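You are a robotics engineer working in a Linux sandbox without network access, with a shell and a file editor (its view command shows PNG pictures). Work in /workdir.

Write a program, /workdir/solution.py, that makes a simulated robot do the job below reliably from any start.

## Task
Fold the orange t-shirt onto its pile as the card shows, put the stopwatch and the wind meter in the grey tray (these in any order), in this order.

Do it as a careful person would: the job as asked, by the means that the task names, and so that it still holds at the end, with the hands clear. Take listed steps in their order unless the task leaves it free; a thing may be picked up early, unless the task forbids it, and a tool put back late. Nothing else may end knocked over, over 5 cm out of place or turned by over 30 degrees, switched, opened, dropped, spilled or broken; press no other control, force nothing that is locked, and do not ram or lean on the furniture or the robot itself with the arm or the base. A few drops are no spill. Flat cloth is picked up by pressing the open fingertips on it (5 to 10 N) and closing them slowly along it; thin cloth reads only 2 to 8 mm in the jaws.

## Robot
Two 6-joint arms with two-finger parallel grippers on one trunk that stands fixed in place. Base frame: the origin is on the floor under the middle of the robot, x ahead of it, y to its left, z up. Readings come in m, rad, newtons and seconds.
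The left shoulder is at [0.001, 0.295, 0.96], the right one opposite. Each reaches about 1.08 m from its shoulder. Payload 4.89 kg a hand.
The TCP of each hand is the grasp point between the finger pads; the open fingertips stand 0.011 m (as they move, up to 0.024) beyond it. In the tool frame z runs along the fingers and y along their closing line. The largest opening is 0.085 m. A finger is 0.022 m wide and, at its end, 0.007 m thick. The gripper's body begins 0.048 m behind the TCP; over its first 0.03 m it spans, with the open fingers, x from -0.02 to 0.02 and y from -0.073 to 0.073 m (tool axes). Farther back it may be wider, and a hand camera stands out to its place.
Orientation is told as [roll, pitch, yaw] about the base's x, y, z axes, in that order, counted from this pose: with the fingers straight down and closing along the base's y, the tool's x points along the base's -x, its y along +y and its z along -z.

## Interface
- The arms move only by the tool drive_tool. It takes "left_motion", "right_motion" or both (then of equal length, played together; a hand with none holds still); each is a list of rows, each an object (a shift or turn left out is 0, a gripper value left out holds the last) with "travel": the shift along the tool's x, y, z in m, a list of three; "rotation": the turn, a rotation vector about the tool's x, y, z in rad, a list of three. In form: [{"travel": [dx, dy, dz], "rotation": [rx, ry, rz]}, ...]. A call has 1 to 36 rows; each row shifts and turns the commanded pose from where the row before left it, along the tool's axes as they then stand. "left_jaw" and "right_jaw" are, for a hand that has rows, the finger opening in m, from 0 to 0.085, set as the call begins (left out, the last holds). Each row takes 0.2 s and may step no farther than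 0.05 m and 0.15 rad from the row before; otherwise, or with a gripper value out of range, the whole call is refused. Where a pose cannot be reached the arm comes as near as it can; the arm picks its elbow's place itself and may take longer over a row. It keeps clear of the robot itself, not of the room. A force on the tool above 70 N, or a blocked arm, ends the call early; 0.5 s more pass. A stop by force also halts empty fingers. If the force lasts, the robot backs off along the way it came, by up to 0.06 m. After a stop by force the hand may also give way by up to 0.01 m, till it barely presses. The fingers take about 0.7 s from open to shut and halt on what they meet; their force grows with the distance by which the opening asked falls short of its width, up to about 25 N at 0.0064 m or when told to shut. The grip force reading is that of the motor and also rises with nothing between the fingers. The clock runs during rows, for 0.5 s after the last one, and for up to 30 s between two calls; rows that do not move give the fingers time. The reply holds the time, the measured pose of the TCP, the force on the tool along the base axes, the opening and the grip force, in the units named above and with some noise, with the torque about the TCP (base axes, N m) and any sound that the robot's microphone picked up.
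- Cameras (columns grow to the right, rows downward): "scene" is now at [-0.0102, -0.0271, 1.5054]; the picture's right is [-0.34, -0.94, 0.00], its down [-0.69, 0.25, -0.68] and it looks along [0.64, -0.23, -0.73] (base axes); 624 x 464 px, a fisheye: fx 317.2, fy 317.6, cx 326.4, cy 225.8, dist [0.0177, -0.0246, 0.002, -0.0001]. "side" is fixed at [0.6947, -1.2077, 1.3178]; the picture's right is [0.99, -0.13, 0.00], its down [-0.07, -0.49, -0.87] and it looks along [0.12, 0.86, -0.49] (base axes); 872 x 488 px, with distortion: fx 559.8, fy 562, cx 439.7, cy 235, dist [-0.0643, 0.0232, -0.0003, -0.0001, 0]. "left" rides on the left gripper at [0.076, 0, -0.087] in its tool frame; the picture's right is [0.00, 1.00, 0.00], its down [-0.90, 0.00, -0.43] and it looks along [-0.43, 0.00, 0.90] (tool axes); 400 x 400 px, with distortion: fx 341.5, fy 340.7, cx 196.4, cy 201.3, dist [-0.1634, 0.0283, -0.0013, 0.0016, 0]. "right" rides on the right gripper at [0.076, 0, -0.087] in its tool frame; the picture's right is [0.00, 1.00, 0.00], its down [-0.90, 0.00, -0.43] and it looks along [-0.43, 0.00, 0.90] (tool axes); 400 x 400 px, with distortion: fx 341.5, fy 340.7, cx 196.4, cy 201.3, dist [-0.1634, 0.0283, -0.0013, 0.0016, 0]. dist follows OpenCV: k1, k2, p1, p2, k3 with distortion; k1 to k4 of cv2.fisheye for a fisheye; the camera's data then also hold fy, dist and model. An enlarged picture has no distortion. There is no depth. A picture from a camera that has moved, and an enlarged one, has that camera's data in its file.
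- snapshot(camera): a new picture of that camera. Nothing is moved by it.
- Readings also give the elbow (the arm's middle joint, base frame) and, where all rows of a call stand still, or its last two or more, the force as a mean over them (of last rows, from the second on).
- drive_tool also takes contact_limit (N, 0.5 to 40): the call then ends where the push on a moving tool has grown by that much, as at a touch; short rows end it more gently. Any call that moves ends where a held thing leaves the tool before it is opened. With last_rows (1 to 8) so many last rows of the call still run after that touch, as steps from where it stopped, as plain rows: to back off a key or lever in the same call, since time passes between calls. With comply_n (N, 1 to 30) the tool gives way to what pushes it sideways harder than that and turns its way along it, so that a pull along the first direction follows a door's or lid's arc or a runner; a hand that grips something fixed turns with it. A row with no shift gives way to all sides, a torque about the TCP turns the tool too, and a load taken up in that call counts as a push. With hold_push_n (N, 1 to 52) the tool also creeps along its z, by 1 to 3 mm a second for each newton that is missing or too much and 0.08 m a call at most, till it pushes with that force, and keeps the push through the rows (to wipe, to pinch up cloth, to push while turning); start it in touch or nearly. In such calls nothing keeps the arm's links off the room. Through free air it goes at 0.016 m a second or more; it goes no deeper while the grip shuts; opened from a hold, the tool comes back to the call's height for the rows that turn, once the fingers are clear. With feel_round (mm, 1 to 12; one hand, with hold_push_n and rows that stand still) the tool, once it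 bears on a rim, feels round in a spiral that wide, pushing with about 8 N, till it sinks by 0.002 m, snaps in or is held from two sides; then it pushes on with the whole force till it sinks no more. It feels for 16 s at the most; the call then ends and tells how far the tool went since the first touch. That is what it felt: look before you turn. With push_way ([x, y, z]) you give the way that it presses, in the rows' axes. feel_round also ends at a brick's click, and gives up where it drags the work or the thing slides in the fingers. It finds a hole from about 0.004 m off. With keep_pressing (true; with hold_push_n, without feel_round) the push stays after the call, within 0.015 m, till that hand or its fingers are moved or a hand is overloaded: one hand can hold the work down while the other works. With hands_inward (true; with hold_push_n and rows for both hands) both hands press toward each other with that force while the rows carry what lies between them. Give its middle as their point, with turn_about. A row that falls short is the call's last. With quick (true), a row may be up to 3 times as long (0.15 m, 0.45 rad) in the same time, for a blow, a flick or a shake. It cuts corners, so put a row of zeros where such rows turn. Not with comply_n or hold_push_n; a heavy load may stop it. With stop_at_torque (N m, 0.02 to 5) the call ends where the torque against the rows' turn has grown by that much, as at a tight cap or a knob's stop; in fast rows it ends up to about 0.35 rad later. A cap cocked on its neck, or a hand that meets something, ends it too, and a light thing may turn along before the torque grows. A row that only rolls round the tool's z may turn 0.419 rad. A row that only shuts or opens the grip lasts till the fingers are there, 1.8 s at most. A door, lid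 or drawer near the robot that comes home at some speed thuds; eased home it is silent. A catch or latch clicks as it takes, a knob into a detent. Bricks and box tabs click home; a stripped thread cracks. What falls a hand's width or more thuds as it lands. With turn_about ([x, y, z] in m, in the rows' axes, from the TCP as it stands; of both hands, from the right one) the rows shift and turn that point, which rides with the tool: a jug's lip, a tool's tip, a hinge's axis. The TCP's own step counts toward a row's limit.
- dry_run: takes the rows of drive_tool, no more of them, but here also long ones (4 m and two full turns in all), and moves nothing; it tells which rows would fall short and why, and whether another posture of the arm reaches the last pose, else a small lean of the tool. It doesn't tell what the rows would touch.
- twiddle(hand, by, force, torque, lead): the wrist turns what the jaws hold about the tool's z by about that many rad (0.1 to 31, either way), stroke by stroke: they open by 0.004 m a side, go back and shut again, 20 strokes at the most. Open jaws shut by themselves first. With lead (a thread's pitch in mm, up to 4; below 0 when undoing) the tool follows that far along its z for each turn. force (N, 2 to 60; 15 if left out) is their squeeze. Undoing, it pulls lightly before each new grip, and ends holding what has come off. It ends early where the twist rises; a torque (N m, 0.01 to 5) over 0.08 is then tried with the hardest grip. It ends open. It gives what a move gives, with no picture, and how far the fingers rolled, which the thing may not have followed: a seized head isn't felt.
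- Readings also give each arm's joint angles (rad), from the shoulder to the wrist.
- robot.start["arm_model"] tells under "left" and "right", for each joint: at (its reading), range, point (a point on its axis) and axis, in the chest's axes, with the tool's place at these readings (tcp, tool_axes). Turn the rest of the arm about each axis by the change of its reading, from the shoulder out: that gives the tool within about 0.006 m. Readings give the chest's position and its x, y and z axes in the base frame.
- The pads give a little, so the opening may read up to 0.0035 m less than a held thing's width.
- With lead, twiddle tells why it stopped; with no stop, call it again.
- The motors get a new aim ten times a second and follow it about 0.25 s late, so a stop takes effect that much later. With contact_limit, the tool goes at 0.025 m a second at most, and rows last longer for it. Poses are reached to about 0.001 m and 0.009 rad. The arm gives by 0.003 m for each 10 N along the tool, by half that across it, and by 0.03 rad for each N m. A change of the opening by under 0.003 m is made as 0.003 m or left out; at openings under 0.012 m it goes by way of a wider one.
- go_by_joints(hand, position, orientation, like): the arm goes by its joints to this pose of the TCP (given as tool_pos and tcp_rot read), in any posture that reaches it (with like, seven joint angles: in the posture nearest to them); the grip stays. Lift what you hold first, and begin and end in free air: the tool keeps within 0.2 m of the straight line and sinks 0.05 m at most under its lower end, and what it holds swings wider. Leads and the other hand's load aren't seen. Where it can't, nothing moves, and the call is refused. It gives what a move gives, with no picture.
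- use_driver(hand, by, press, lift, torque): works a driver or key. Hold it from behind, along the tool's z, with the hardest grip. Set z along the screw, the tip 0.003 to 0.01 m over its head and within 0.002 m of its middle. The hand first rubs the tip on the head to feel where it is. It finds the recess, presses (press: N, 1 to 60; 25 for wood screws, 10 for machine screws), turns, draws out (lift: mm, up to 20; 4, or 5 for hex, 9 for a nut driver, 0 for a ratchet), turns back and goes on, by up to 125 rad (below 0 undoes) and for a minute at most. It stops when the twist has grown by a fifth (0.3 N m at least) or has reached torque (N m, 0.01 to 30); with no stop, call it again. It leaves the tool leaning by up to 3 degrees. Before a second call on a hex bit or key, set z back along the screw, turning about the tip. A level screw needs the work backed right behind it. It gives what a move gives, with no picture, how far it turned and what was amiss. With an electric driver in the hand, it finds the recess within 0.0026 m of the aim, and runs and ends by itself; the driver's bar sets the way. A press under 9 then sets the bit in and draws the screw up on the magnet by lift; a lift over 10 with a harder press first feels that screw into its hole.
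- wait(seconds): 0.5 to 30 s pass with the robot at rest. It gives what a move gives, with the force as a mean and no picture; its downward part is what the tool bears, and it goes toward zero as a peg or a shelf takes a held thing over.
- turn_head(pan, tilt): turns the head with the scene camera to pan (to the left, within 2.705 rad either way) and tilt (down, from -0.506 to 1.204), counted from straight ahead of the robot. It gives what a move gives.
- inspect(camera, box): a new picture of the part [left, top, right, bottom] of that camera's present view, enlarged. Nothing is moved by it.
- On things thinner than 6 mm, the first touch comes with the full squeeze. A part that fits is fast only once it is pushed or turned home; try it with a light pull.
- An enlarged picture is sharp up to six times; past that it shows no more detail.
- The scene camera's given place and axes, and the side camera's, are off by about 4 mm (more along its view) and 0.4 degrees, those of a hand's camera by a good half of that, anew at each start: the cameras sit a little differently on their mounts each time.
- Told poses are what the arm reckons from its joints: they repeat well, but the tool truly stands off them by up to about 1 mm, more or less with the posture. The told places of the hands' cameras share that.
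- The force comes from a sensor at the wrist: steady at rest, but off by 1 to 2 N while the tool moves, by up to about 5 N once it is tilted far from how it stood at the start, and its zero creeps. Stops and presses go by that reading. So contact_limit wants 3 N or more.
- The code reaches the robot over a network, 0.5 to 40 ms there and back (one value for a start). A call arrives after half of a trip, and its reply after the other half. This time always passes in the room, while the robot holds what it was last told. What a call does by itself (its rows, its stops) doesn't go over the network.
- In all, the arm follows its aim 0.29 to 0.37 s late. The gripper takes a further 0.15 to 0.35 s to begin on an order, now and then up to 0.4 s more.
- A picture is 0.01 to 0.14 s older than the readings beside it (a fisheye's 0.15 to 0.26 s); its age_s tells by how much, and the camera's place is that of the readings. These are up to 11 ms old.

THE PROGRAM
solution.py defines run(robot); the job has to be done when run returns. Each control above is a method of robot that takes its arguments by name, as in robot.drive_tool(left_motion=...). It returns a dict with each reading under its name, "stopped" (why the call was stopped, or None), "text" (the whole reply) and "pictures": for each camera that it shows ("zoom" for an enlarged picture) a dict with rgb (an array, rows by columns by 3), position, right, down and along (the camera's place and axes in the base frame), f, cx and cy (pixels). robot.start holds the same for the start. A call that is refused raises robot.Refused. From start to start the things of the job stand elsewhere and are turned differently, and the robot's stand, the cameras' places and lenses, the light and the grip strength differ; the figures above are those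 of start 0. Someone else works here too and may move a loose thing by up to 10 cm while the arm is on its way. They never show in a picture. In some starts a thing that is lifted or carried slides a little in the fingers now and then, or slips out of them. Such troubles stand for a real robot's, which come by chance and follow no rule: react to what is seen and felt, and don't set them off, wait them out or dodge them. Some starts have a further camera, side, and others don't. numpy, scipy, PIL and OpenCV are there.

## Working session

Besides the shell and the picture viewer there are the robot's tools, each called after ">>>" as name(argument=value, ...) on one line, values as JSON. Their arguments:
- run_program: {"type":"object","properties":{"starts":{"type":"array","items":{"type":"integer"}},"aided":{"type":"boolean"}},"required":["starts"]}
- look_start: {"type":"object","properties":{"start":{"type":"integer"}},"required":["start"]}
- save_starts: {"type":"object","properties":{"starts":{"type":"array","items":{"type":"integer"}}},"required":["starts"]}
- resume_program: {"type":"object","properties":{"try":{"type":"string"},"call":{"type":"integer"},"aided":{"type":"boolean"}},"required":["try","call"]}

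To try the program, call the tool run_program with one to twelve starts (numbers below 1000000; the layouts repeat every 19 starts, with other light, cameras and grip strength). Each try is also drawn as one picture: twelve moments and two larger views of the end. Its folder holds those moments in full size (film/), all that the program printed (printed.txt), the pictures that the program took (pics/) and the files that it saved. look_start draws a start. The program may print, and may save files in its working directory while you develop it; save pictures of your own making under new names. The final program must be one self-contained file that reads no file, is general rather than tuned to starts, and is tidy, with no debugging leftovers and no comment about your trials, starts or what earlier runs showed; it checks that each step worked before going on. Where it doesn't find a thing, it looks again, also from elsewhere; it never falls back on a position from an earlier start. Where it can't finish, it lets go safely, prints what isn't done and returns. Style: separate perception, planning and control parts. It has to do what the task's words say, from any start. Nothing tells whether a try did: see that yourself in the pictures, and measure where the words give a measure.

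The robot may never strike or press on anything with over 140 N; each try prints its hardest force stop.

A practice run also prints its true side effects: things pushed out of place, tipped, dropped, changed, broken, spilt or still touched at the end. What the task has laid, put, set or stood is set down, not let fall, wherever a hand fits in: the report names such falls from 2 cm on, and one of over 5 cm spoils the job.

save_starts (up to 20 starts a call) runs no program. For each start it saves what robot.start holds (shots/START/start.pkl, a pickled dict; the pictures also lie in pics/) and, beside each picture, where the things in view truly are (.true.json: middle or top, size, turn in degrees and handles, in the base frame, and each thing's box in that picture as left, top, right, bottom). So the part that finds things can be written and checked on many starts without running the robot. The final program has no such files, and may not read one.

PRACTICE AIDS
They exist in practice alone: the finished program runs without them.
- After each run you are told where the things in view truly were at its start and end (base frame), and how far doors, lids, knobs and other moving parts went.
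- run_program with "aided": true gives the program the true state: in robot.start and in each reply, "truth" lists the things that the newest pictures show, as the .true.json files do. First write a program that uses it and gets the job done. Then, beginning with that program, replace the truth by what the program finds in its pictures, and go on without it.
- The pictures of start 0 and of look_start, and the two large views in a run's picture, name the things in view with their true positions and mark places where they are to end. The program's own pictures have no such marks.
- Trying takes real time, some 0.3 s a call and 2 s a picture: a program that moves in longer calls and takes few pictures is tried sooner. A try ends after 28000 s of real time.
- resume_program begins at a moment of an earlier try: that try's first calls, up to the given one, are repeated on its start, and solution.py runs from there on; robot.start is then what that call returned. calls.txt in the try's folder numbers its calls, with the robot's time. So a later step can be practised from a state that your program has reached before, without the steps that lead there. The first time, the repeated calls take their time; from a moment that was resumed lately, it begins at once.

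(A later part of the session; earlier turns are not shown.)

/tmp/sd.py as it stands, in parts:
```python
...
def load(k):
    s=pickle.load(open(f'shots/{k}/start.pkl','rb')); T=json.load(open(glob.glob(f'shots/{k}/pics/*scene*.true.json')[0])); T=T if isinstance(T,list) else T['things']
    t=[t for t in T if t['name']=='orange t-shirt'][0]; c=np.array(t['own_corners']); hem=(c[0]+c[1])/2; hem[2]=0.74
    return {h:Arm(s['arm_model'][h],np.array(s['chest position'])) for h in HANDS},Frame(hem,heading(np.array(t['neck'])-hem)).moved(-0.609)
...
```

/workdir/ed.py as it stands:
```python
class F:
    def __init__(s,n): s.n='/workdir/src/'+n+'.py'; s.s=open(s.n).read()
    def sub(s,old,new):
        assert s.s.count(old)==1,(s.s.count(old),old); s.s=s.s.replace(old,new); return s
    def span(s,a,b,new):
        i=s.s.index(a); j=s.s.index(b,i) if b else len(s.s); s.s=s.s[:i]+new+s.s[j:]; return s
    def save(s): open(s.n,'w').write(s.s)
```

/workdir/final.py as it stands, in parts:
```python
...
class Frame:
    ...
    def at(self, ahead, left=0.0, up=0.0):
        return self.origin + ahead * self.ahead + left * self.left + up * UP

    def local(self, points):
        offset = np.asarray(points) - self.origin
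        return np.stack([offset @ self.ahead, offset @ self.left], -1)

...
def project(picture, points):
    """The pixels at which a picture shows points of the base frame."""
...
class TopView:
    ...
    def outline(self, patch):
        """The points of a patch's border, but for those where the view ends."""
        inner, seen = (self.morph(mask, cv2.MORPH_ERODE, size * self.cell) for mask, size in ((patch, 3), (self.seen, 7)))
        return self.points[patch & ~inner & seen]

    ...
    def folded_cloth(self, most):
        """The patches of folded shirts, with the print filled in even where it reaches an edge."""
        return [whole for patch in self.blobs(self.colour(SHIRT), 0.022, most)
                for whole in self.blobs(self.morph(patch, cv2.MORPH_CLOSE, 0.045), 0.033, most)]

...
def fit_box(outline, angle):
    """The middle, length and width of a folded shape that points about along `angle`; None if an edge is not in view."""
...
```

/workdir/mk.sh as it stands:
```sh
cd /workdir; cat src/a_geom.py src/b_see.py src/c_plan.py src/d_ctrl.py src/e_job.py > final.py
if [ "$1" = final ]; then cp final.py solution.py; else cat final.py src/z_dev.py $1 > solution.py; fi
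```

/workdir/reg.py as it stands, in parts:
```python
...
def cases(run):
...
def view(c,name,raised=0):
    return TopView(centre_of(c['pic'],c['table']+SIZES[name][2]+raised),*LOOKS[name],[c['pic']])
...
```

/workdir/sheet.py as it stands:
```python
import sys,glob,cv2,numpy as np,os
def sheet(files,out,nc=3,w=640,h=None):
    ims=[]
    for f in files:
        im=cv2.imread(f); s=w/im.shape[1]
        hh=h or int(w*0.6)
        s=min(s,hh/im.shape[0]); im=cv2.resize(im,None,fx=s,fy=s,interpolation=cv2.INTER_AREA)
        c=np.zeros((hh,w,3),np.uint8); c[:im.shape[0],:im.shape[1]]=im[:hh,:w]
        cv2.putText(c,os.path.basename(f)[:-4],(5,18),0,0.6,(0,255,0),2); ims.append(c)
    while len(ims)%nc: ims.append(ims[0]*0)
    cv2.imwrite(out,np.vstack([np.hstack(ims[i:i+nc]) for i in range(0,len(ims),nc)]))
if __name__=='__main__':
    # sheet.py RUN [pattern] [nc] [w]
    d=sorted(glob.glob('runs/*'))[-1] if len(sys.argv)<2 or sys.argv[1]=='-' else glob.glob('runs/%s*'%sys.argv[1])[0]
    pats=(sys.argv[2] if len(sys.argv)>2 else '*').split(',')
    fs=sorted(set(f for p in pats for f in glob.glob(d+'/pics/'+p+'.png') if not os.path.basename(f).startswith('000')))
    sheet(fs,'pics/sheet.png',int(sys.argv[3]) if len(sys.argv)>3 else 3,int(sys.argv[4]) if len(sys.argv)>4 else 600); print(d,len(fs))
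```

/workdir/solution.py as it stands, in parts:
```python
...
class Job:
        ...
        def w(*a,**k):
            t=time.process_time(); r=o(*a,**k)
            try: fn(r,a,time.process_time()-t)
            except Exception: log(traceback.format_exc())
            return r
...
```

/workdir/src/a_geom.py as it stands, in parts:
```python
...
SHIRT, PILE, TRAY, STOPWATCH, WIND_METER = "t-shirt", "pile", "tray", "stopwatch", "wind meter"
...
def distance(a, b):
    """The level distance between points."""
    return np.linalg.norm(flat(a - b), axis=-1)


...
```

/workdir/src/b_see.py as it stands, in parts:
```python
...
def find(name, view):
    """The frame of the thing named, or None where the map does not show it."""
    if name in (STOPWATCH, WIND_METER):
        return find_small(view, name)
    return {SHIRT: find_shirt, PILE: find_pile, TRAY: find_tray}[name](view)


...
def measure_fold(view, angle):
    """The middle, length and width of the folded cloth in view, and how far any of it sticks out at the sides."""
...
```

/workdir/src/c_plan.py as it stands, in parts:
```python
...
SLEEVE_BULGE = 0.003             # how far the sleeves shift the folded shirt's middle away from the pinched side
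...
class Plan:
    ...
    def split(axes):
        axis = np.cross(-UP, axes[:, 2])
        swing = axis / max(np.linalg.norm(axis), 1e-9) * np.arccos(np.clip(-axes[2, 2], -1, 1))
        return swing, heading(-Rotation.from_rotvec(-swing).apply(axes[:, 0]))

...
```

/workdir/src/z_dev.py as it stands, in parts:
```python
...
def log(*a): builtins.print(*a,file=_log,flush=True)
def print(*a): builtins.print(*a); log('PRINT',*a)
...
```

View /tmp/s.png

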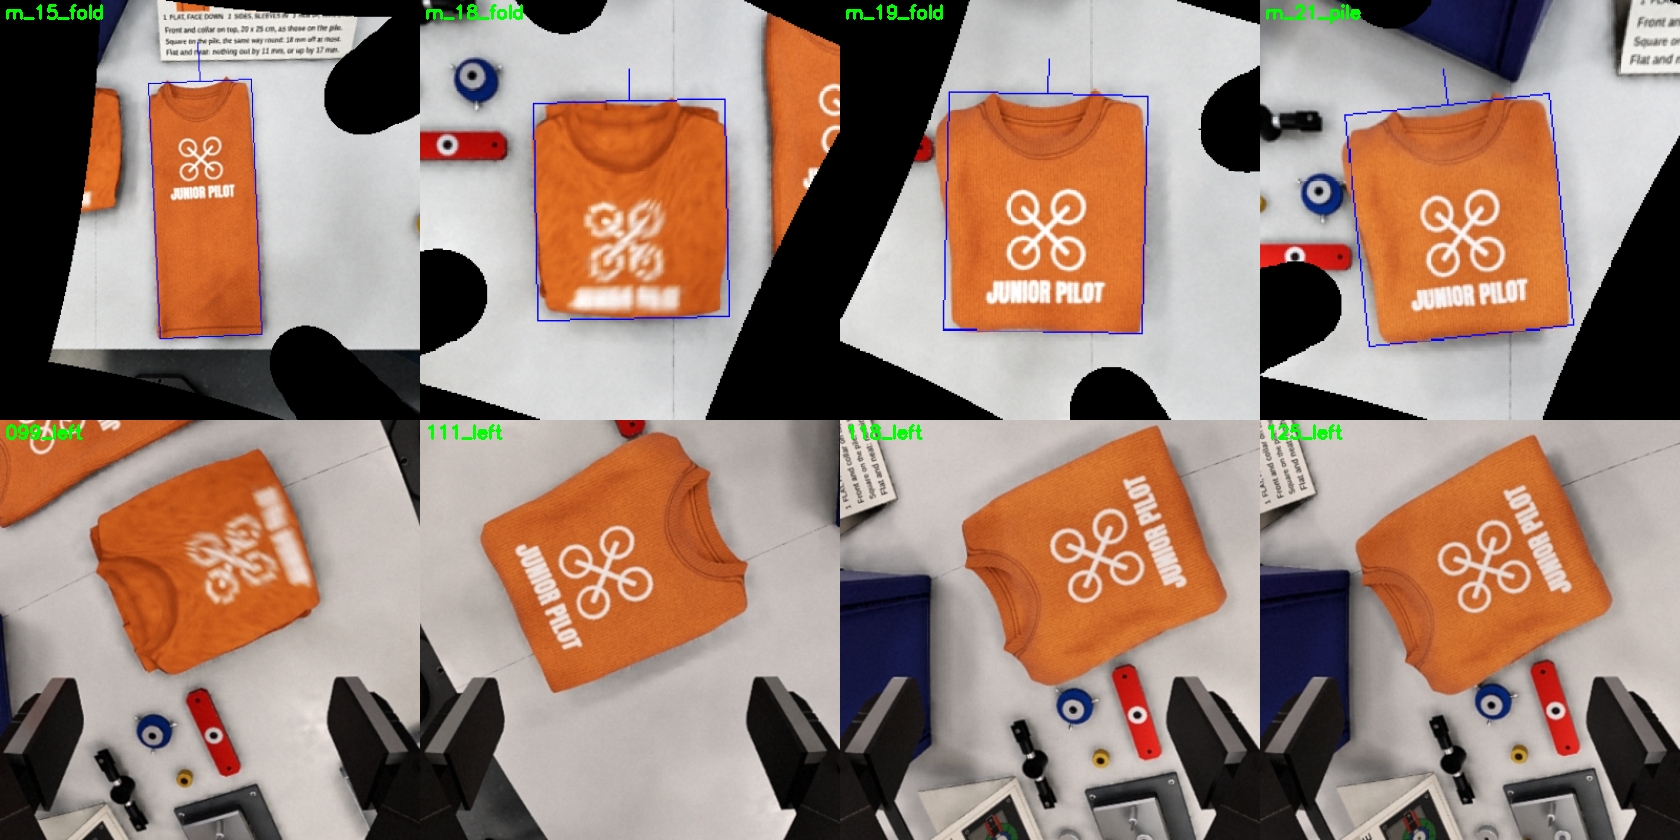

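```bash
cd /workdir && cat reg.py | head -40; python3 - <<'E'
import cv2,glob,numpy as np
# distribution of (g-b)/r inside the current orange mask, for cloth views
H=[];bad=[]
for f in sorted(glob.glob('runs/03[4-8]*/m_*fold.png')+glob.glob('runs/03[4-8]*/m_*pile.png')+glob.glob('runs/03[4-8]*/m_*shirt.png')):
    im=cv2.imread(f)[...,::-1].astype('f4')/220; r,g,b=np.moveaxis(im,-1,0)
    m=(r-b>0.2*(r+g+b))&(r>0.25)&(g<0.78*r)
    n,l,st,_=cv2.connectedComponentsWithStats(m.astype('u1'))
    if n<2: continue
    k=1+st[1:,4].argmax(); q=(g-b)/np.maximum(r,1e-3)
    big=l==k; small=m&~big&(g<0.3*r)
    H.append([*np.percentile(q[big],[0.2,1,5,50]),np.percentile(q[small],50) if small.sum()>50 else np.nan,np.percentile(q[small],95) if small.sum()>50 else np.nan]); bad.append(f)
H=np.array(H); print(len(H)); print(np.nanpercentile(H,[0,5,50,95,100],axis=0).round(2))
for i in np.argsort(H[:,1])[:8]: print(bad[i],H[i].round(2))
E
```

```text
"""cases(run) -> list of dict(name, pic, found(base), truth) ; needs the log of the run"""
import pickle,re,glob,sys,time,ast,os
exec(open('src/a_geom.py').read()+open('src/b_see.py').read())
def cases(run):
    pics=pickle.load(open(run+'/pics.pkl','rb')); calls=[l.split()[3] for l in open(run+'/calls.txt')]
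    L=open(run+'/log.txt').read().splitlines()
    # picture index after each drive
    after=[]; k=-1
    for c in calls:
        if c=='drive_tool': after.append(k)
        elif c=='snapshot': k+=1; after[-1]=k
    d=-1; out=[]; table=0.75
    for l in L:
        if re.match(r'[\w<>]+<',l): d+=1
        elif l.startswith('TABLE'): table=float(l.split()[1])
        elif l.startswith(('FOUND','FOLD','GONE','INHAND')):
            out.append(dict(line=l,pic=pics[after[d]],table=table,run=run))
    return pics,out
def centre_of(p,z):
    """where the view's aim meets height z"""
    # view_pose: sight = tool axes @ (-0.28,0,0.96); camera along = (-0.43,0,0.90)
    a=np.array(p['along']); dn=np.array(p['down']); ang=np.arctan2(0.43,0.9)-np.arctan2(0.28,0.96)
    s=a*np.cos(ang)-dn*np.sin(ang); e=np.array(p['position']); return e+s*(z-e[2])/s[2]
LOOKS={SHIRT:(0.4,0.002),PILE:(0.22,0.0015),TRAY:(0.15,0.001),STOPWATCH:(0.15,0.001),WIND_METER:(0.15,0.001)}
def view(c,name,raised=0):
    return TopView(centre_of(c['pic'],c['table']+SIZES[name][2]+raised),*LOOKS[name],[c['pic']])
def img(v): return (v.rgb*220).clip(0,255).astype('u1')[...,::-1].copy()
507
[[0.01 0.03 0.04 0.26 0.01 0.02]
 [0.12 0.15 0.2  0.28 0.02 0.03]
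 [0.15 0.18 0.24 0.3  0.03 0.04]
 [0.17 0.21 0.28 0.34 0.22 0.27]
 [0.2  0.25 0.29 0.38 0.25 0.29]]
runs/038_start146/m_32_pile.png [0.02 0.03 0.04 0.3   nan  nan]
runs/036_start122/m_33_pile.png [0.12 0.14 0.19 0.27 0.03 0.04]
runs/036_start122/m_04_pile.png [0.11 0.14 0.18 0.29 0.03 0.04]
runs/035_start116/m_13_pile.png [0.11 0.14 0.2  0.29 0.02 0.03]
runs/036_start122/m_32_pile.png [0.12 0.14 0.2  0.28 0.03 0.04]
runs/035_start122/m_04_pile.png [0.11 0.14 0.18 0.29 0.03 0.04]
runs/036_start122/m_26_pile.png [0.12 0.14 0.18 0.29 0.03 0.04]
runs/035_start116/m_17_pile.png [0.11 0.15 0.19 0.27 0.02 0.03]
```

```bash
cd /workdir && PYTHONPATH=. python3 - <<'E'
from ed import F
f=F('b_see')
f.sub('''(red > 0.25) & (green < 0.78 * red)
''','''(red > 0.25) & (green < 0.78 * red) & (green - blue > 0.08 * red)
''')
f.save()
f=F('c_plan')
f.sub('''SLEEVE_BULGE = 0.003             # how far the sleeves shift the folded shirt's middle away from the pinched side
''','''LAY_DRIFT = 0.003                # how far to the left of its aim the folded shirt comes to lie
''')
f.save()
f=F('e_job')
f.sub("layout.side * SLEEVE_BULGE","-LAY_DRIFT")
f.save()
E
for s in 146 184 201; do echo == $s; grep -E "^(PUSH|FOUND pile|FOLD)|stopped in row.*left the|^push.*stopped" runs/038_start$s/log.txt | cut -c1-150; done; python3 - <<'E'
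from sheet import sheet
import glob
fs=[]
for s in (127,146,163,179,184,201,209,213,218,224,29):
    fs.append(sorted(glob.glob('runs/038_start%d/m_*_pile.png'%s))[-1])
sheet(fs+['runs/038_start146/m_32_pile.png'],'/tmp/s.png',4,400,400)
E
```

```text
== 146
FOUND pile [0.969, 0.407, 0] err [-1. -3.] -1 top [0.972, 0.408, 1] low [0.981, 0.413, -1] m_04
FOLD  [0.801, -0.223, 66] L 0.492 W 0.195 out 0.004 m_25
FOUND pile [0.97, 0.407, 0] err [-1. -1.] -1 top [0.972, 0.408, 1] low [0.981, 0.413, -1] m_26
FOUND pile [0.696, 0.223, 88] err [-0. -2.] -0 top [0.697, 0.224, 88] low [0.695, 0.233, 86] m_27
FOLD  [0.696, 0.223, 87] L 0.226 W 0.201 out 0.004 m_28
FOLD  [0.69, 0.211, 94] L 0.254 W 0.213 out 0.010 m_29
PUSH  wall 0.0 off 0.085 to [0.792, 0.415, 39] slack -0.000
FOUND pile [0.772, 0.435, 62] err [-5.  4.] 2 top [0.772, 0.429, 60] low [0.768, 0.436, 59] m_30
PUSH  wall -1.6 off 0.085 to [0.908, 0.214, 2] slack 0.000
FOUND pile [0.901, 0.206, 4] err [11. -3.] 0 top [0.895, 0.215, 4] low [0.905, 0.221, 2] m_31
PUSH  wall 1.6 off 0.007 to [0.891, 0.412, 1] slack 0.066
FOUND pile [0.883, 0.423, 5] err [-9. 15.] 0 top [0.879, 0.406, 5] low [0.887, 0.411, 4] m_32
PUSH  wall 0.0 off 0.024 to [0.969, 0.416, 0] slack 0.019
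FOUND pile [0.974, 0.417, 8] err [2. 9.] -0 top [0.966, 0.412, 8] low [0.974, 0.421, 7] m_33
FOUND pile [0.974, 0.417, 8] err [2. 9.] -0 top [0.966, 0.412, 8] low [0.974, 0.421, 7] m_36
FOUND pile [0.973, 0.416, 8] err [2. 7.] 0 top [0.966, 0.412, 8] low [0.974, 0.421, 7] m_37
== 184
FOUND pile [0.967, 0.406, 0] err [-3.  0.] -1 top [0.968, 0.404, 1] low [0.978, 0.409, -1] m_04
FOLD  [0.777, -0.207, 72] L 0.494 W 0.193 out 0.002 m_25
FOUND pile [0.967, 0.404, 0] err [-0. -1.] -1 top [0.968, 0.404, 1] low [0.978, 0.409, -1] m_26
FOUND pile [0.692, 0.254, 86] err [-0. -2.] -2 top [0.694, 0.255, 88] low [0.693, 0.264, 85] m_27
FOLD  [0.692, 0.254, 85] L 0.227 W 0.201 out 0.005 m_28
FOLD  [0.692, 0.243, 86] L 0.253 W 0.215 out 0.010 m_29
PUSH  wall 0.0 off 0.085 to [0.781, 0.432, 41] slack -0.000
FOUND pile [0.762, 0.451, 57] err [-2.  4.] -5 top [0.76, 0.447, 62] low [0.755, 0.454, 61] m_30
PUSH  wall -1.6 off 0.085 to [0.881, 0.24, 2] slack 0.022
FOUND pile [0.873, 0.227, -1] err [12. -5.] -7 top [0.867, 0.24, 6] low [0.876, 0.248, 4] m_31
PUSH  wall 1.6 off 0.003 to [0.877, 0.393, -2] slack 0.066
FOUND pile [0.878, 0.383, -2] err [ 7. -1.] -6 top [0.874, 0.39, 3] low [0.881, 0.39, 1] m_32
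PUSH  wall 0.0 off -0.012 to [0.967, 0.395, 0] slack 0.022
FOUND pile [0.965, 0.386, -4] err [8. 1.] -7 top [0.959, 0.391, 2] low [0.965, 0.391, 0] m_33
FOUND pile [0.965, 0.386, -4] err [8. 1.] -7 top [0.959, 0.391, 2] low [0.965, 0.391, 0] m_36
FOUND pile [0.965, 0.386, -3] err [8. 1.] -6 top [0.959, 0.391, 2] low [0.965, 0.391, 0] m_37
<genexpr><convey t=583.9 r=2352 |l [0.233, 0.823, 0.795] F[-0.5, 0.0, 0.4] op 0.0000 g 18 [('stopped', 'stopped in row 4 (left hand): the held thing l
<genexpr><convey t=611.9 r=2387 |l [0.235, 0.816, 0.795] F[0.3, -0.2, 0.1] op 0.0000 g 14 [('stopped', 'stopped in row 5 (left hand): the held thing l
<genexpr><convey t=679.7 r=2485 |l [-0.009, 0.994, 0.792] F[-0.4, -0.2, 0.0] op 0.0000 g 17 [('stopped', 'stopped in row 5 (left hand): the held thing
<genexpr><convey t=716.2 r=2532 |l [0.24, 0.744, 0.8] F[-0.6, 0.1, 0.1] op 0.0000 g 8 [('stopped', 'stopped in row 6 (left hand): the held thing left 
== 201
FOUND pile [0.967, 0.406, 0] err [-1. -4.] -2 top [0.971, 0.409, 1] low [0.979, 0.413, -1] m_04
FOLD  [0.8, -0.222, 65] L 0.488 W 0.190 out 0.003 m_25
FOUND pile [0.969, 0.407, -1] err [-0. -3.] -2 top [0.971, 0.409, 1] low [0.979, 0.413, -1] m_26
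FOUND pile [0.693, 0.198, 73] err [ 0. -3.] -2 top [0.695, 0.201, 74] low [0.695, 0.211, 71] m_27
FOLD  [0.692, 0.199, 72] L 0.225 W 0.199 out 0.003 m_28
FOLD  [0.7, 0.188, 75] L 0.256 W 0.211 out 0.015 m_29
PUSH  wall 0.0 off 0.085 to [0.822, 0.352, 27] slack -0.000
FOUND pile [0.82, 0.354, 41] err [12.  1.] -1 top [0.811, 0.362, 42] low [0.811, 0.37, 41] m_30
PUSH  wall -1.6 off 0.085 to [0.885, 0.184, 0] slack 0.066
FOUND pile [0.876, 0.169, -5] err [ 13. -11.] -6 top [0.874, 0.186, 0] low [0.881, 0.188, -2] m_31
PUSH  wall 1.6 off -0.007 to [0.89, 0.405, -1] slack 0.066
FOUND pile [0.891, 0.389, 3] err [11. -7.] -1 top [0.888, 0.402, 3] low [0.896, 0.401, 0] m_32
PUSH  wall 0.0 off 0.017 to [0.969, 0.406, -1] slack 0.030
FOUND pile [0.966, 0.411, 2] err [13. -5.] -2 top [0.96, 0.423, 4] low [0.969, 0.423, 1] m_33
FOUND pile [0.967, 0.411, 3] err [14. -4.] -2 top [0.96, 0.423, 4] low [0.969, 0.423, 1] m_36
FOUND pile [0.965, 0.411, 3] err [11. -5.] -2 top [0.961, 0.423, 4] low [0.969, 0.423, 1] m_37
<genexpr><convey t=640.7 r=2640 |l [0.115, 0.874, 0.792] F[-0.2, 0.3, 0.2] op 0.0422 g 0 [('stopped', 'stopped in row 14 (left hand): the held thing l
```

View /tmp/s.png

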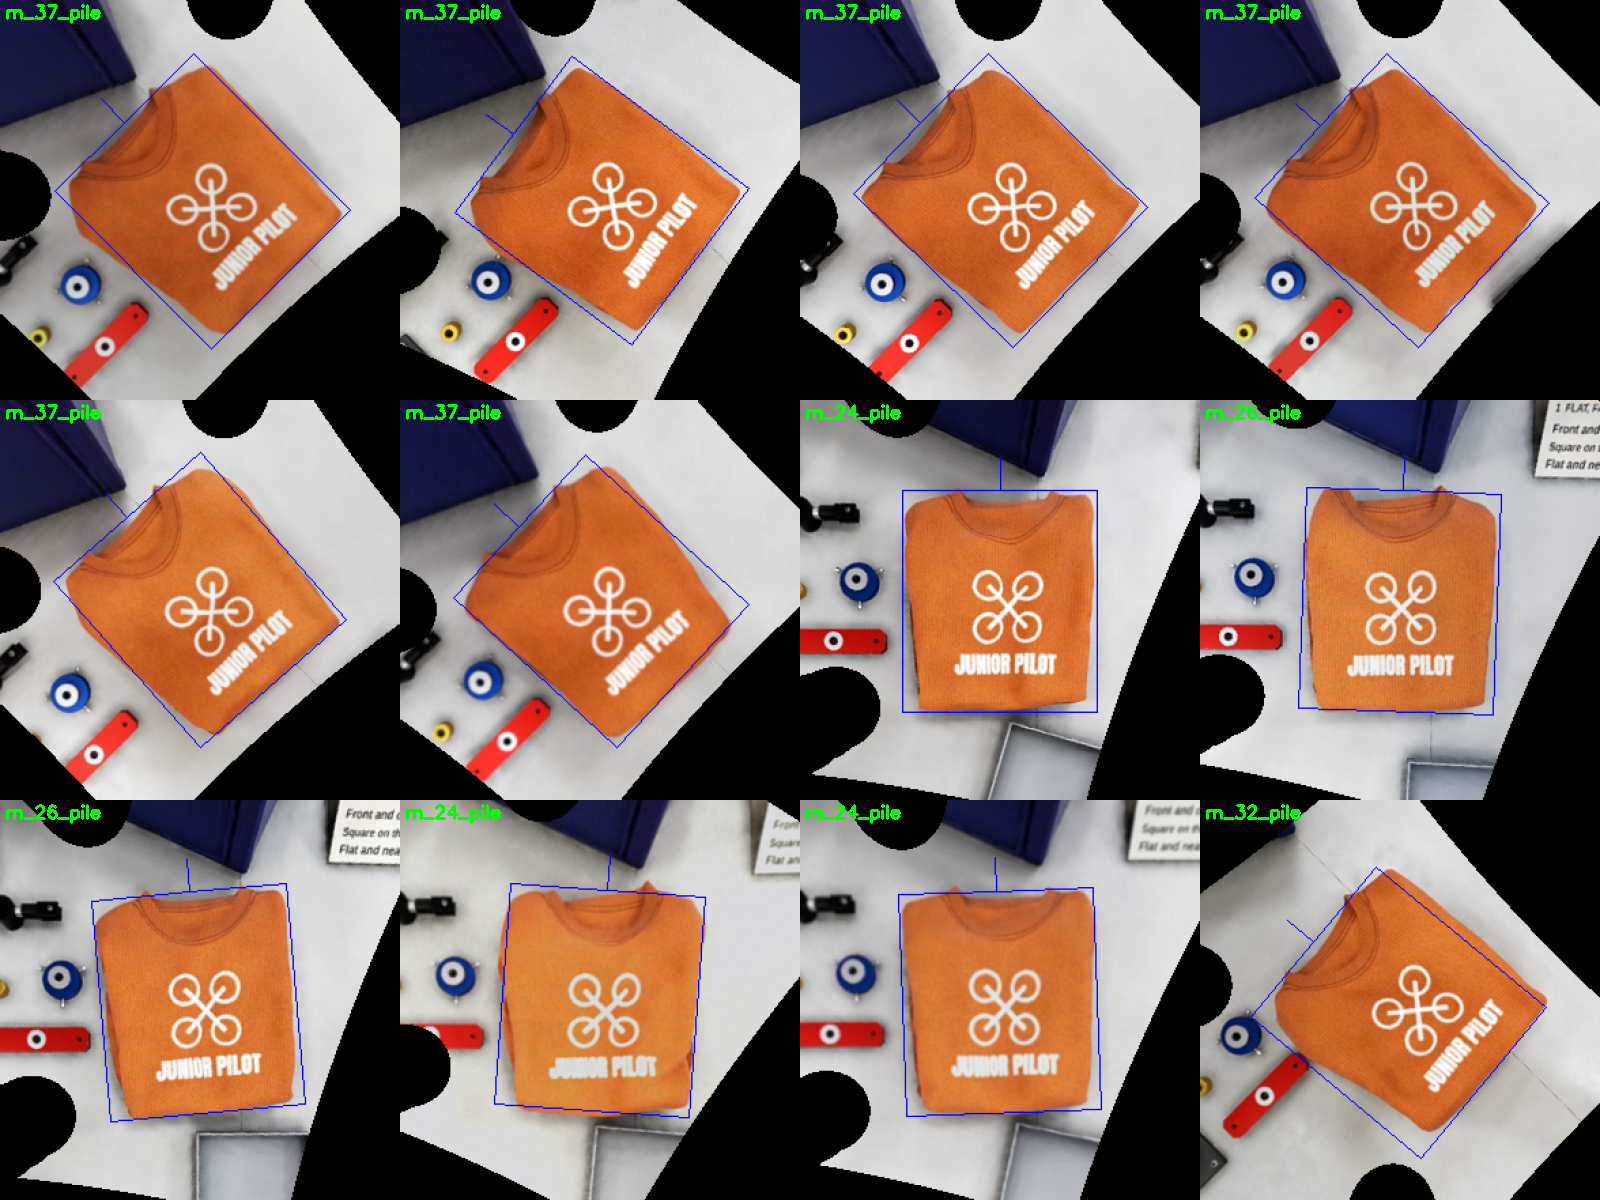

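```bash
cd /workdir && export OMP_NUM_THREADS=1 OPENBLAS_NUM_THREADS=1 && cat > /tmp/r2.py <<'E'
import os; os.chdir('/workdir'); exec(open('reg.py').read())
old=open('src/b_see.py').read().replace(" & (green - blue > 0.08 * red)","")
G={}; exec(open('src/a_geom.py').read()+old,G)
for run in sorted(glob.glob('runs/038*')):
    pics,cs=cases(run); out=[]
    for c in cs:
        l=c['line']
        if l.startswith(('FOUND pile','FOUND t-shirt')):
            n=PILE if 'pile' in l else SHIRT; v=view(c,n); w=copy.copy(v); w.__class__=G['TopView']
            a,b=find(n,v),G['find'](n,w)
            out.append('%s'%('None' if not(a and b) else '%.1f'%(1000*distance(a.origin,b.origin))))
        elif l.startswith('FOLD') and 'L 0.2' in l:
            v=view(c,PILE,0.01); f=find(PILE,v); m=measure_fold(v,f.angle) if f else None
            out.append('[%s]'%(m and '%.3f %.3f %.3f'%m[1:]))
    print(run,*out,flush=True)
E
python3 /tmp/r2.py; sh mk.sh final; python3 -m pyflakes solution.py 2>&1 | head; awk 'length>135' solution.py | wc -l; head -30 solution.py
```

```text
runs/038_start127 0.0 0.0 0.0 0.0 0.0 [0.222 0.196 0.005] [0.255 0.225 0.011] 0.0 0.0 0.0 0.0 0.0 0.0
runs/038_start146 0.0 0.0 0.0 0.0 0.0 [0.221 0.196 0.004] [0.259 0.217 0.010] 0.0 0.0 17.8 0.0 0.0 0.0
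runs/038_start163 0.0 0.0 0.0 0.0 0.0 [0.220 0.194 0.003] [0.253 0.215 0.004] 0.0 0.0 0.0 0.0 0.0 0.0
runs/038_start179 0.0 0.0 0.0 0.0 0.0 [0.219 0.193 0.005] [0.250 0.216 0.009] 0.0 0.0 0.0 0.0 0.0 0.0
runs/038_start184 0.0 0.0 0.0 0.0 0.0 [0.221 0.196 0.005] [0.261 0.223 0.009] 0.0 0.0 0.0 0.0 0.0 0.0
runs/038_start201 0.0 0.0 0.0 0.0 0.0 [0.219 0.194 0.003] [0.261 0.214 0.016] 0.0 0.0 0.0 0.0 0.0 0.0
runs/038_start207 0.0 0.0 0.0 0.0 0.0 [0.221 0.196 0.002] [0.254 0.212 0.012] 0.0 0.0
runs/038_start209 0.0 0.0 0.0 0.0 0.0 [0.228 0.192 0.004] [0.257 0.205 0.005] 0.0 0.0 0.0
runs/038_start213 0.0 0.0 0.0 0.0 0.0 [0.219 0.192 0.004] [0.255 0.204 0.007] None 0.0 0.0 0.0 0.0
runs/038_start218 0.0 0.0 0.0 0.0 0.0 [0.219 0.192 0.005] [0.258 0.206 0.006] 0.0 0.0 0.0 0.0 0.0
runs/038_start224 0.0 0.0 0.0 0.0 0.0 [0.222 0.195 0.003] [0.256 0.215 0.012] 0.0 0.0 0.0
runs/038_start29 0.0 0.0 0.0 0.0 0.0 [0.221 0.195 0.003] [0.260 0.202 0.010] 0.0 0.0 0.0
python3.13: No module named pyflakes
0
import collections
import copy
import itertools
import re

import cv2
import numpy as np
from scipy.optimize import least_squares
from scipy.spatial.transform import Rotation

HANDS = ("left", "right")
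UP = np.array([0.0, 0.0, 1.0])
TOOL_DOWN = np.diag([-1.0, 1.0, -1.0])
TIP = 0.024                      # shut fingertips beyond the TCP
FINGER_WIDTH = 0.022
FINGER_THICKNESS = 0.007
WIDE_OPEN = 0.085
CAMERA_PLACE = np.array([0.076, 0.0, -0.087])

SHIRT, PILE, TRAY, STOPWATCH, WIND_METER = "t-shirt", "pile", "tray", "stopwatch", "wind meter"
SIZES = {SHIRT: (0.49, 0.365, 0.003), PILE: (0.244, 0.215, 0.041), TRAY: (0.14, 0.14, 0.025),
         STOPWATCH: (0.055, 0.055, 0.018), WIND_METER: (0.10, 0.04, 0.019)}     # length, width, height
SLEEVES = (0.18, 0.55)           # the band from one sleeve's end to the other's
TRAY_WALL, TRAY_FLOOR = 0.005, 0.004


class Trouble(Exception):
    """A step did not work and trying again did not help."""
```

```bash
cd /workdir && cat > /tmp/r3.py <<'E'
import os,sys; os.chdir('/workdir'); exec(open('reg.py').read())
ims=[]
for run in sys.argv[1:]:
    pics,cs=cases(run)
    for c in ([c for c in cs if c['line'].startswith('FOLD')][-1],[c for c in cs if c['line'].startswith('FOUND pile')][-1]):
        v=view(c,PILE,0.017); f=find(PILE,v); s=np.arange(-0.16,0.16,0.0008); X,Y=np.meshgrid(-s,-s,indexing='ij'); P=f.at(X[...,None],Y[...,None])
        im=cv2.remap(c['pic']['rgb'],*[a.astype('f4') for a in project(c['pic'],P)],cv2.INTER_CUBIC)[...,::-1].copy()
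        cv2.rectangle(im,(200-125,200-156),(200+125,200+156),(255,0,0),1); cv2.putText(im,run[-3:],(5,20),0,0.6,(0,160,0),2); ims.append(im)
while len(ims)%4: ims.append(ims[0]*0)
cv2.imwrite('/tmp/s.png',np.vstack([np.hstack(ims[i:i+4]) for i in range(0,len(ims),4)]))
E
python3 /tmp/r3.py runs/038_start{201,127,184,146,224,207}
```

```text
(no output)
```

View /tmp/s.png

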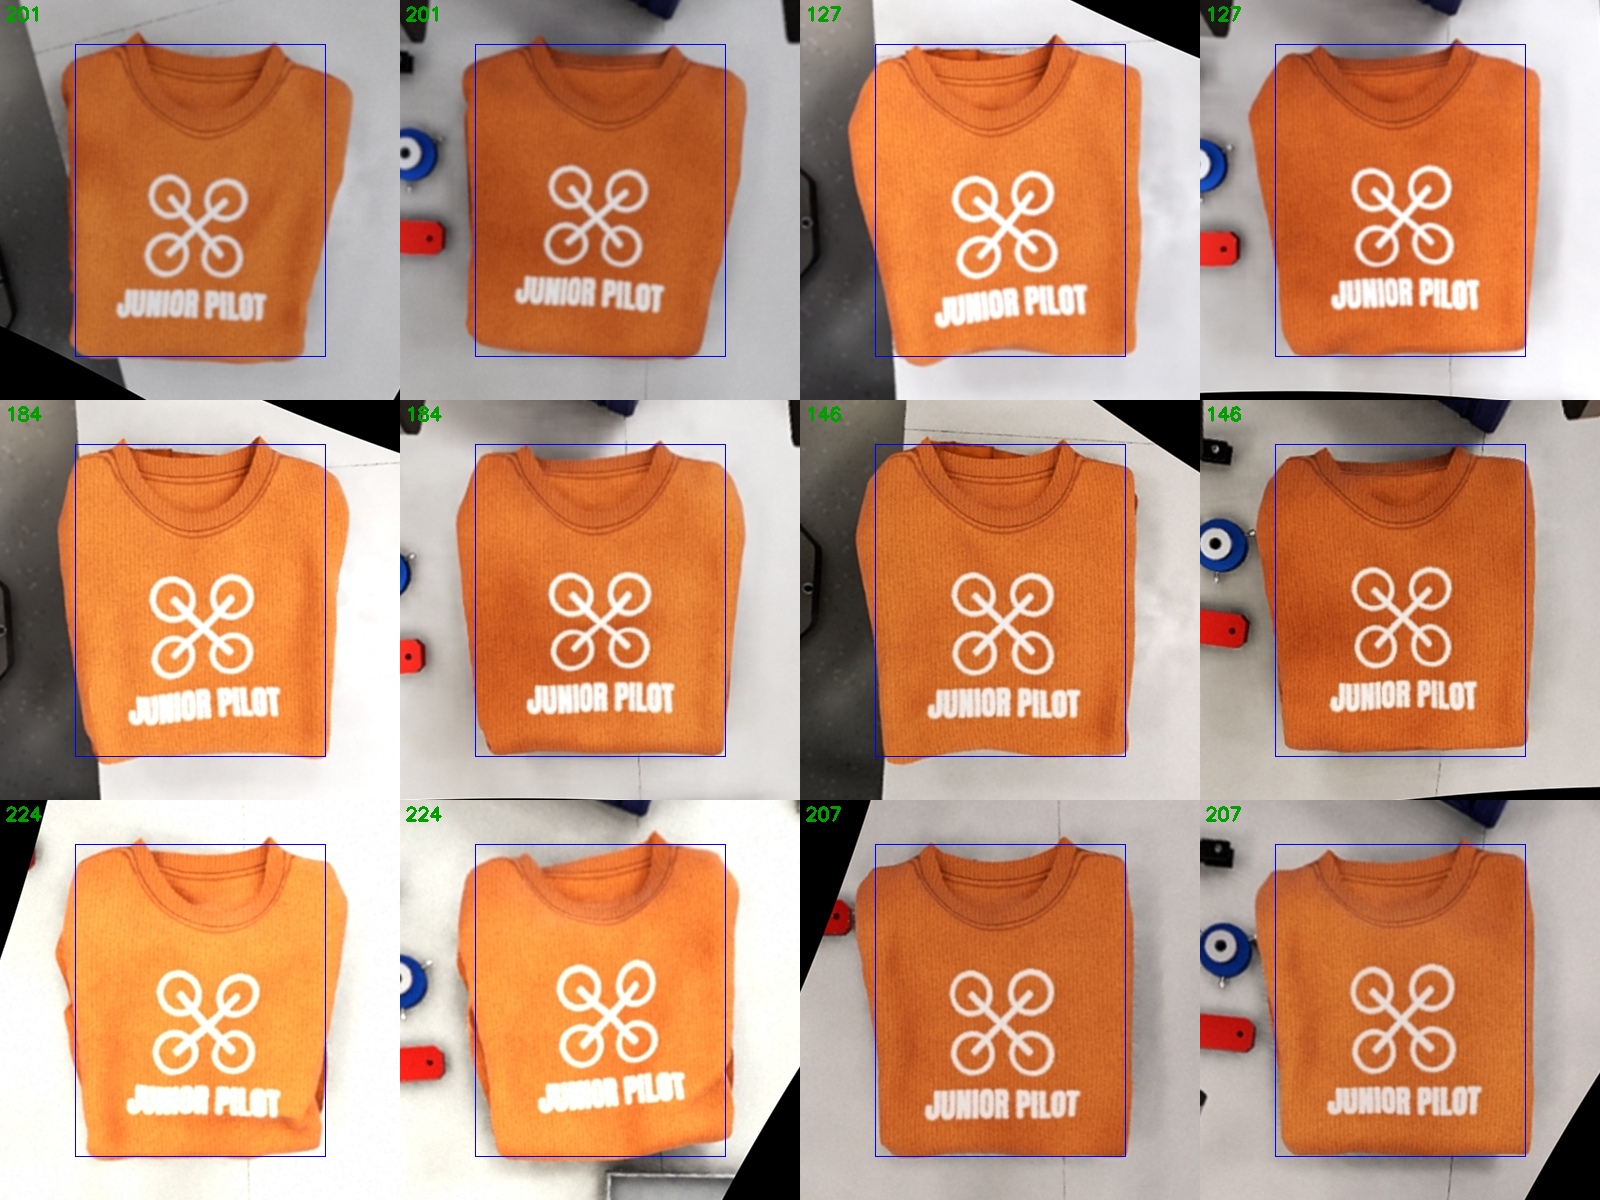

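```bash
cd /workdir && export OMP_NUM_THREADS=1 OPENBLAS_NUM_THREADS=1; python3 - <<'E'
import json,glob
for f in glob.glob('shots/13/pics/*scene*.true.json'):
    for t in json.load(open(f))['things']:
        if 'shirt' in t['name']: print(t)
E
cat > /tmp/r4.py <<'E'
import os,sys; os.chdir('/workdir'); exec(open('reg.py').read())
def prof(v,ang,xs):
    for patch in v.folded_cloth(0.3):
        o=v.outline(patch); b=fit_box(o,ang)
        if not b: return None
        x,y=b[0].local(o).T; x=x-b[1]/2
        return [(round(1000*y[(abs(x-a)<0.008)].max()),round(1000*y[(abs(x-a)<0.008)].min())) for a in xs]
for run in sys.argv[1:]:
    if not os.path.exists(run+'/pics.pkl'): continue
    pics,cs=cases(run); F=[c for c in cs if c['line'].startswith('FOLD')]; P=[c for c in cs if c['line'].startswith('FOUND pile')]
    if len(F)<3: continue
    lay=[l for l in open(run+'/log.txt') if l.startswith('LAYOUT')][0]; D=int(run.split('start')[1])%19 in(8,11,13)
    ang=np.radians(float(re.findall(r'(-?\d+)\]',F[0]['line'])[0])+45*D)
    s=prof(view(F[0],SHIRT,0.002),ang,(-0.45,-0.35,-0.26,-0.18,-0.10,-0.05))
    v=view(P[-1],PILE,0.010); f=find(PILE,v); p=f and prof(v,f.angle,(-0.225,-0.18,-0.14,-0.10,-0.07,-0.05))
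    print(run[5:].ljust(13),'D' if D else 'N',lay.split('] ')[1].split()[0].rjust(2),'strip',s and [a-b for a,b in s],'packet',p and [a-b for a,b in p],p and p[4],flush=True)
E
python3 /tmp/r4.py runs/03[4568]*
```

```text
{'name': 'orange t-shirt', 'centre': [0.742, 0.487, 0.742], 'corners': [[0.429, 0.433, 0.742], [0.687, 0.175, 0.743], [1.026, 0.383, 0.743], [0.637, 0.771, 0.743]], 'top_z': 0.747, 'own_corners': [[0.429, 0.433, 0.742], [0.687, 0.175, 0.743], [1.026, 0.383, 0.743], [0.637, 0.771, 0.743]], 'lies_open': 1.0, 'neck': [0.9, 0.646, 0.742], 'box': [265, 159, 412, 259]}
034_start100  N -1 strip [206, 198, 197, 188, 186, 186] packet [196, 201, 208, 216, 219, 215] (112, -107)
034_start101  N  1 strip [193, 190, 191, 190, 194, 196] packet [197, 207, 209, 213, 215, 216] (109, -106)
034_start102  N -1 strip [196, 195, 192, 188, 186, 188] packet [199, 202, 206, 209, 208, 211] (105, -103)
034_start103  D -1 strip [199, 197, 198, 194, 191, 186] packet [204, 205, 212, 222, 221, 219] (114, -107)
034_start104  N -1 strip [190, 192, 192, 188, 185, 186] packet [192, 197, 201, 208, 212, 212] (109, -103)
034_start105  N -1 strip [188, 186, 184, 180, 180, 184] packet [197, 198, 203, 203, 205, 207] (104, -101)
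034_start106  D -1 strip [195, 193, 198, 196, 193, 189] packet [197, 207, 215, 220, 224, 221] (115, -109)
034_start107  N -1 strip [188, 184, 186, 186, 184, 184] packet [188, 192, 199, 208, 208, 208] (102, -106)
034_start108  D -1 strip [198, 197, 196, 196, 196, 192] packet [201, 207, 216, 222, 223, 218] (113, -110)
034_start109  N -1 strip [194, 194, 194, 189, 186, 186] packet [191, 200, 206, 211, 217, 218] (113, -104)
034_start110  N -1 strip [192, 190, 186, 184, 184, 187] packet [188, 192, 195, 200, 204, 203] (102, -102)
034_start111  N -1 strip [200, 198, 194, 190, 186, 182] packet [192, 202, 208, 211, 210, 205] (110, -100)
035_start112  N  1 strip [190, 193, 194, 193, 194, 195] packet [201, 204, 207, 208, 211, 213] (104, -107)
035_start113  N -1 strip [198, 194, 192, 186, 185, 183] packet [198, 204, 211, 214, 213, 208] (109, -104)
035_start114  N -1 strip [192, 190, 189, 184, 182, 182] packet [193, 195, 200, 201, 202, 203] (102, -100)
035_start115  N -1 strip [194, 187, 188, 187, 187, 188] packet [195, 201, 207, 210, 207, 204] (106, -101)
035_start116  N -1 strip [188, 188, 190, 187, 187, 186] packet [198, 205, 213, 222, 227, 225] (119, -108)
035_start117  N -1 strip [192, 186, 188, 188, 194, 196] packet [198, 201, 213, 223, 222, 224] (117, -105)
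035_start118  N -1 strip [196, 196, 194, 186, 182, 184] packet [190, 199, 204, 209, 213, 213] (105, -108)
035_start125  D -1 strip [197, 196, 199, 194, 194, 191] packet [218, 225, 230, 233, 232, 226] (118, -114)
035_start127  D -1 strip [206, 204, 202, 197, 195, 196] packet [205, 211, 219, 215, 215, 214] (111, -104)
035_start141  D -1 strip [195, 192, 192, 191, 187, 181] packet [196, 208, 223, 234, 237, 239] (123, -114)
035_start46   D -1 strip [203, 197, 193, 193, 192, 186] packet [205, 211, 213, 215, 212, 210] (107, -105)
036_start117  N -1 strip [200, 197, 192, 191, 188, 187] packet [192, 204, 214, 219, 220, 225] (111, -109)
036_start119  N -1 strip [187, 188, 188, 184, 183, 183] packet [188, 199, 206, 207, 208, 207] (105, -103)
036_start122  D -1 strip [202, 200, 201, 195, 194, 188] packet [201, 218, 226, 231, 238, 240] (120, -118)
036_start125  D -1 strip [204, 201, 198, 196, 196, 194] packet [203, 210, 220, 226, 223, 222] (112, -111)
036_start144  D -1 strip [193, 191, 194, 193, 192, 191] packet [198, 213, 217, 222, 224, 221] (113, -111)
036_start160  D -1 strip [199, 198, 199, 194, 192, 189] packet [197, 204, 213, 216, 221, 220] (110, -111)
036_start163  D -1 strip [195, 190, 192, 191, 191, 188] packet [198, 207, 212, 216, 216, 214] (110, -106)
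036_start29   N -1 strip [170, 184, 184, 188, 188, 184] packet [196, 203, 212, 217, 215, 212] (110, -105)
036_start44   N  1 strip [200, 196, 196, 193, 191, 189] packet [202, 205, 209, 210, 210, 209] (105, -105)
038_start127  D -1 strip [197, 195, 196, 193, 194, 189] packet [201, 209, 220, 229, 235, 236] (122, -113)
038_start146  D -1 strip [202, 199, 198, 195, 193, 190] packet [200, 206, 214, 222, 227, 225] (118, -109)
038_start163  D -1 strip [203, 199, 199, 196, 194, 189] packet [202, 205, 212, 217, 219, 217] (111, -108)
038_start179  D -1 strip [199, 195, 196, 192, 191, 187] packet [196, 199, 207, 216, 221, 222] (113, -108)
038_start184  D -1 strip [198, 196, 196, 193, 190, 182] packet [202, 212, 221, 227, 234, 232] (118, -116)
038_start201  D -1 strip [192, 192, 194, 192, 192, 191] packet [196, 206, 214, 222, 227, 228] (110, -117)
038_start207  N  1 strip [198, 197, 197, 195, 193, 191] packet [204, 207, 214, 220, 226, 225] (118, -108)
038_start209  N -1 strip [190, 190, 191, 186, 183, 182] packet [187, 195, 202, 210, 211, 207] (107, -104)
038_start213  N -1 strip [200, 198, 194, 188, 184, 180] packet [193, 198, 206, 211, 213, 210] (108, -105)
038_start218  N -1 strip [186, 187, 188, 184, 180, 181] packet [190, 205, 209, 208, 211, 214] (106, -105)
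038_start224  N -1 strip [206, 197, 194, 188, 182, 184] packet [198, 213, 216, 225, 225, 225] (116, -109)
038_start29   N -1 strip [191, 193, 191, 182, 176, 176] packet [191, 198, 202, 206, 212, 213] (106, -106)
```

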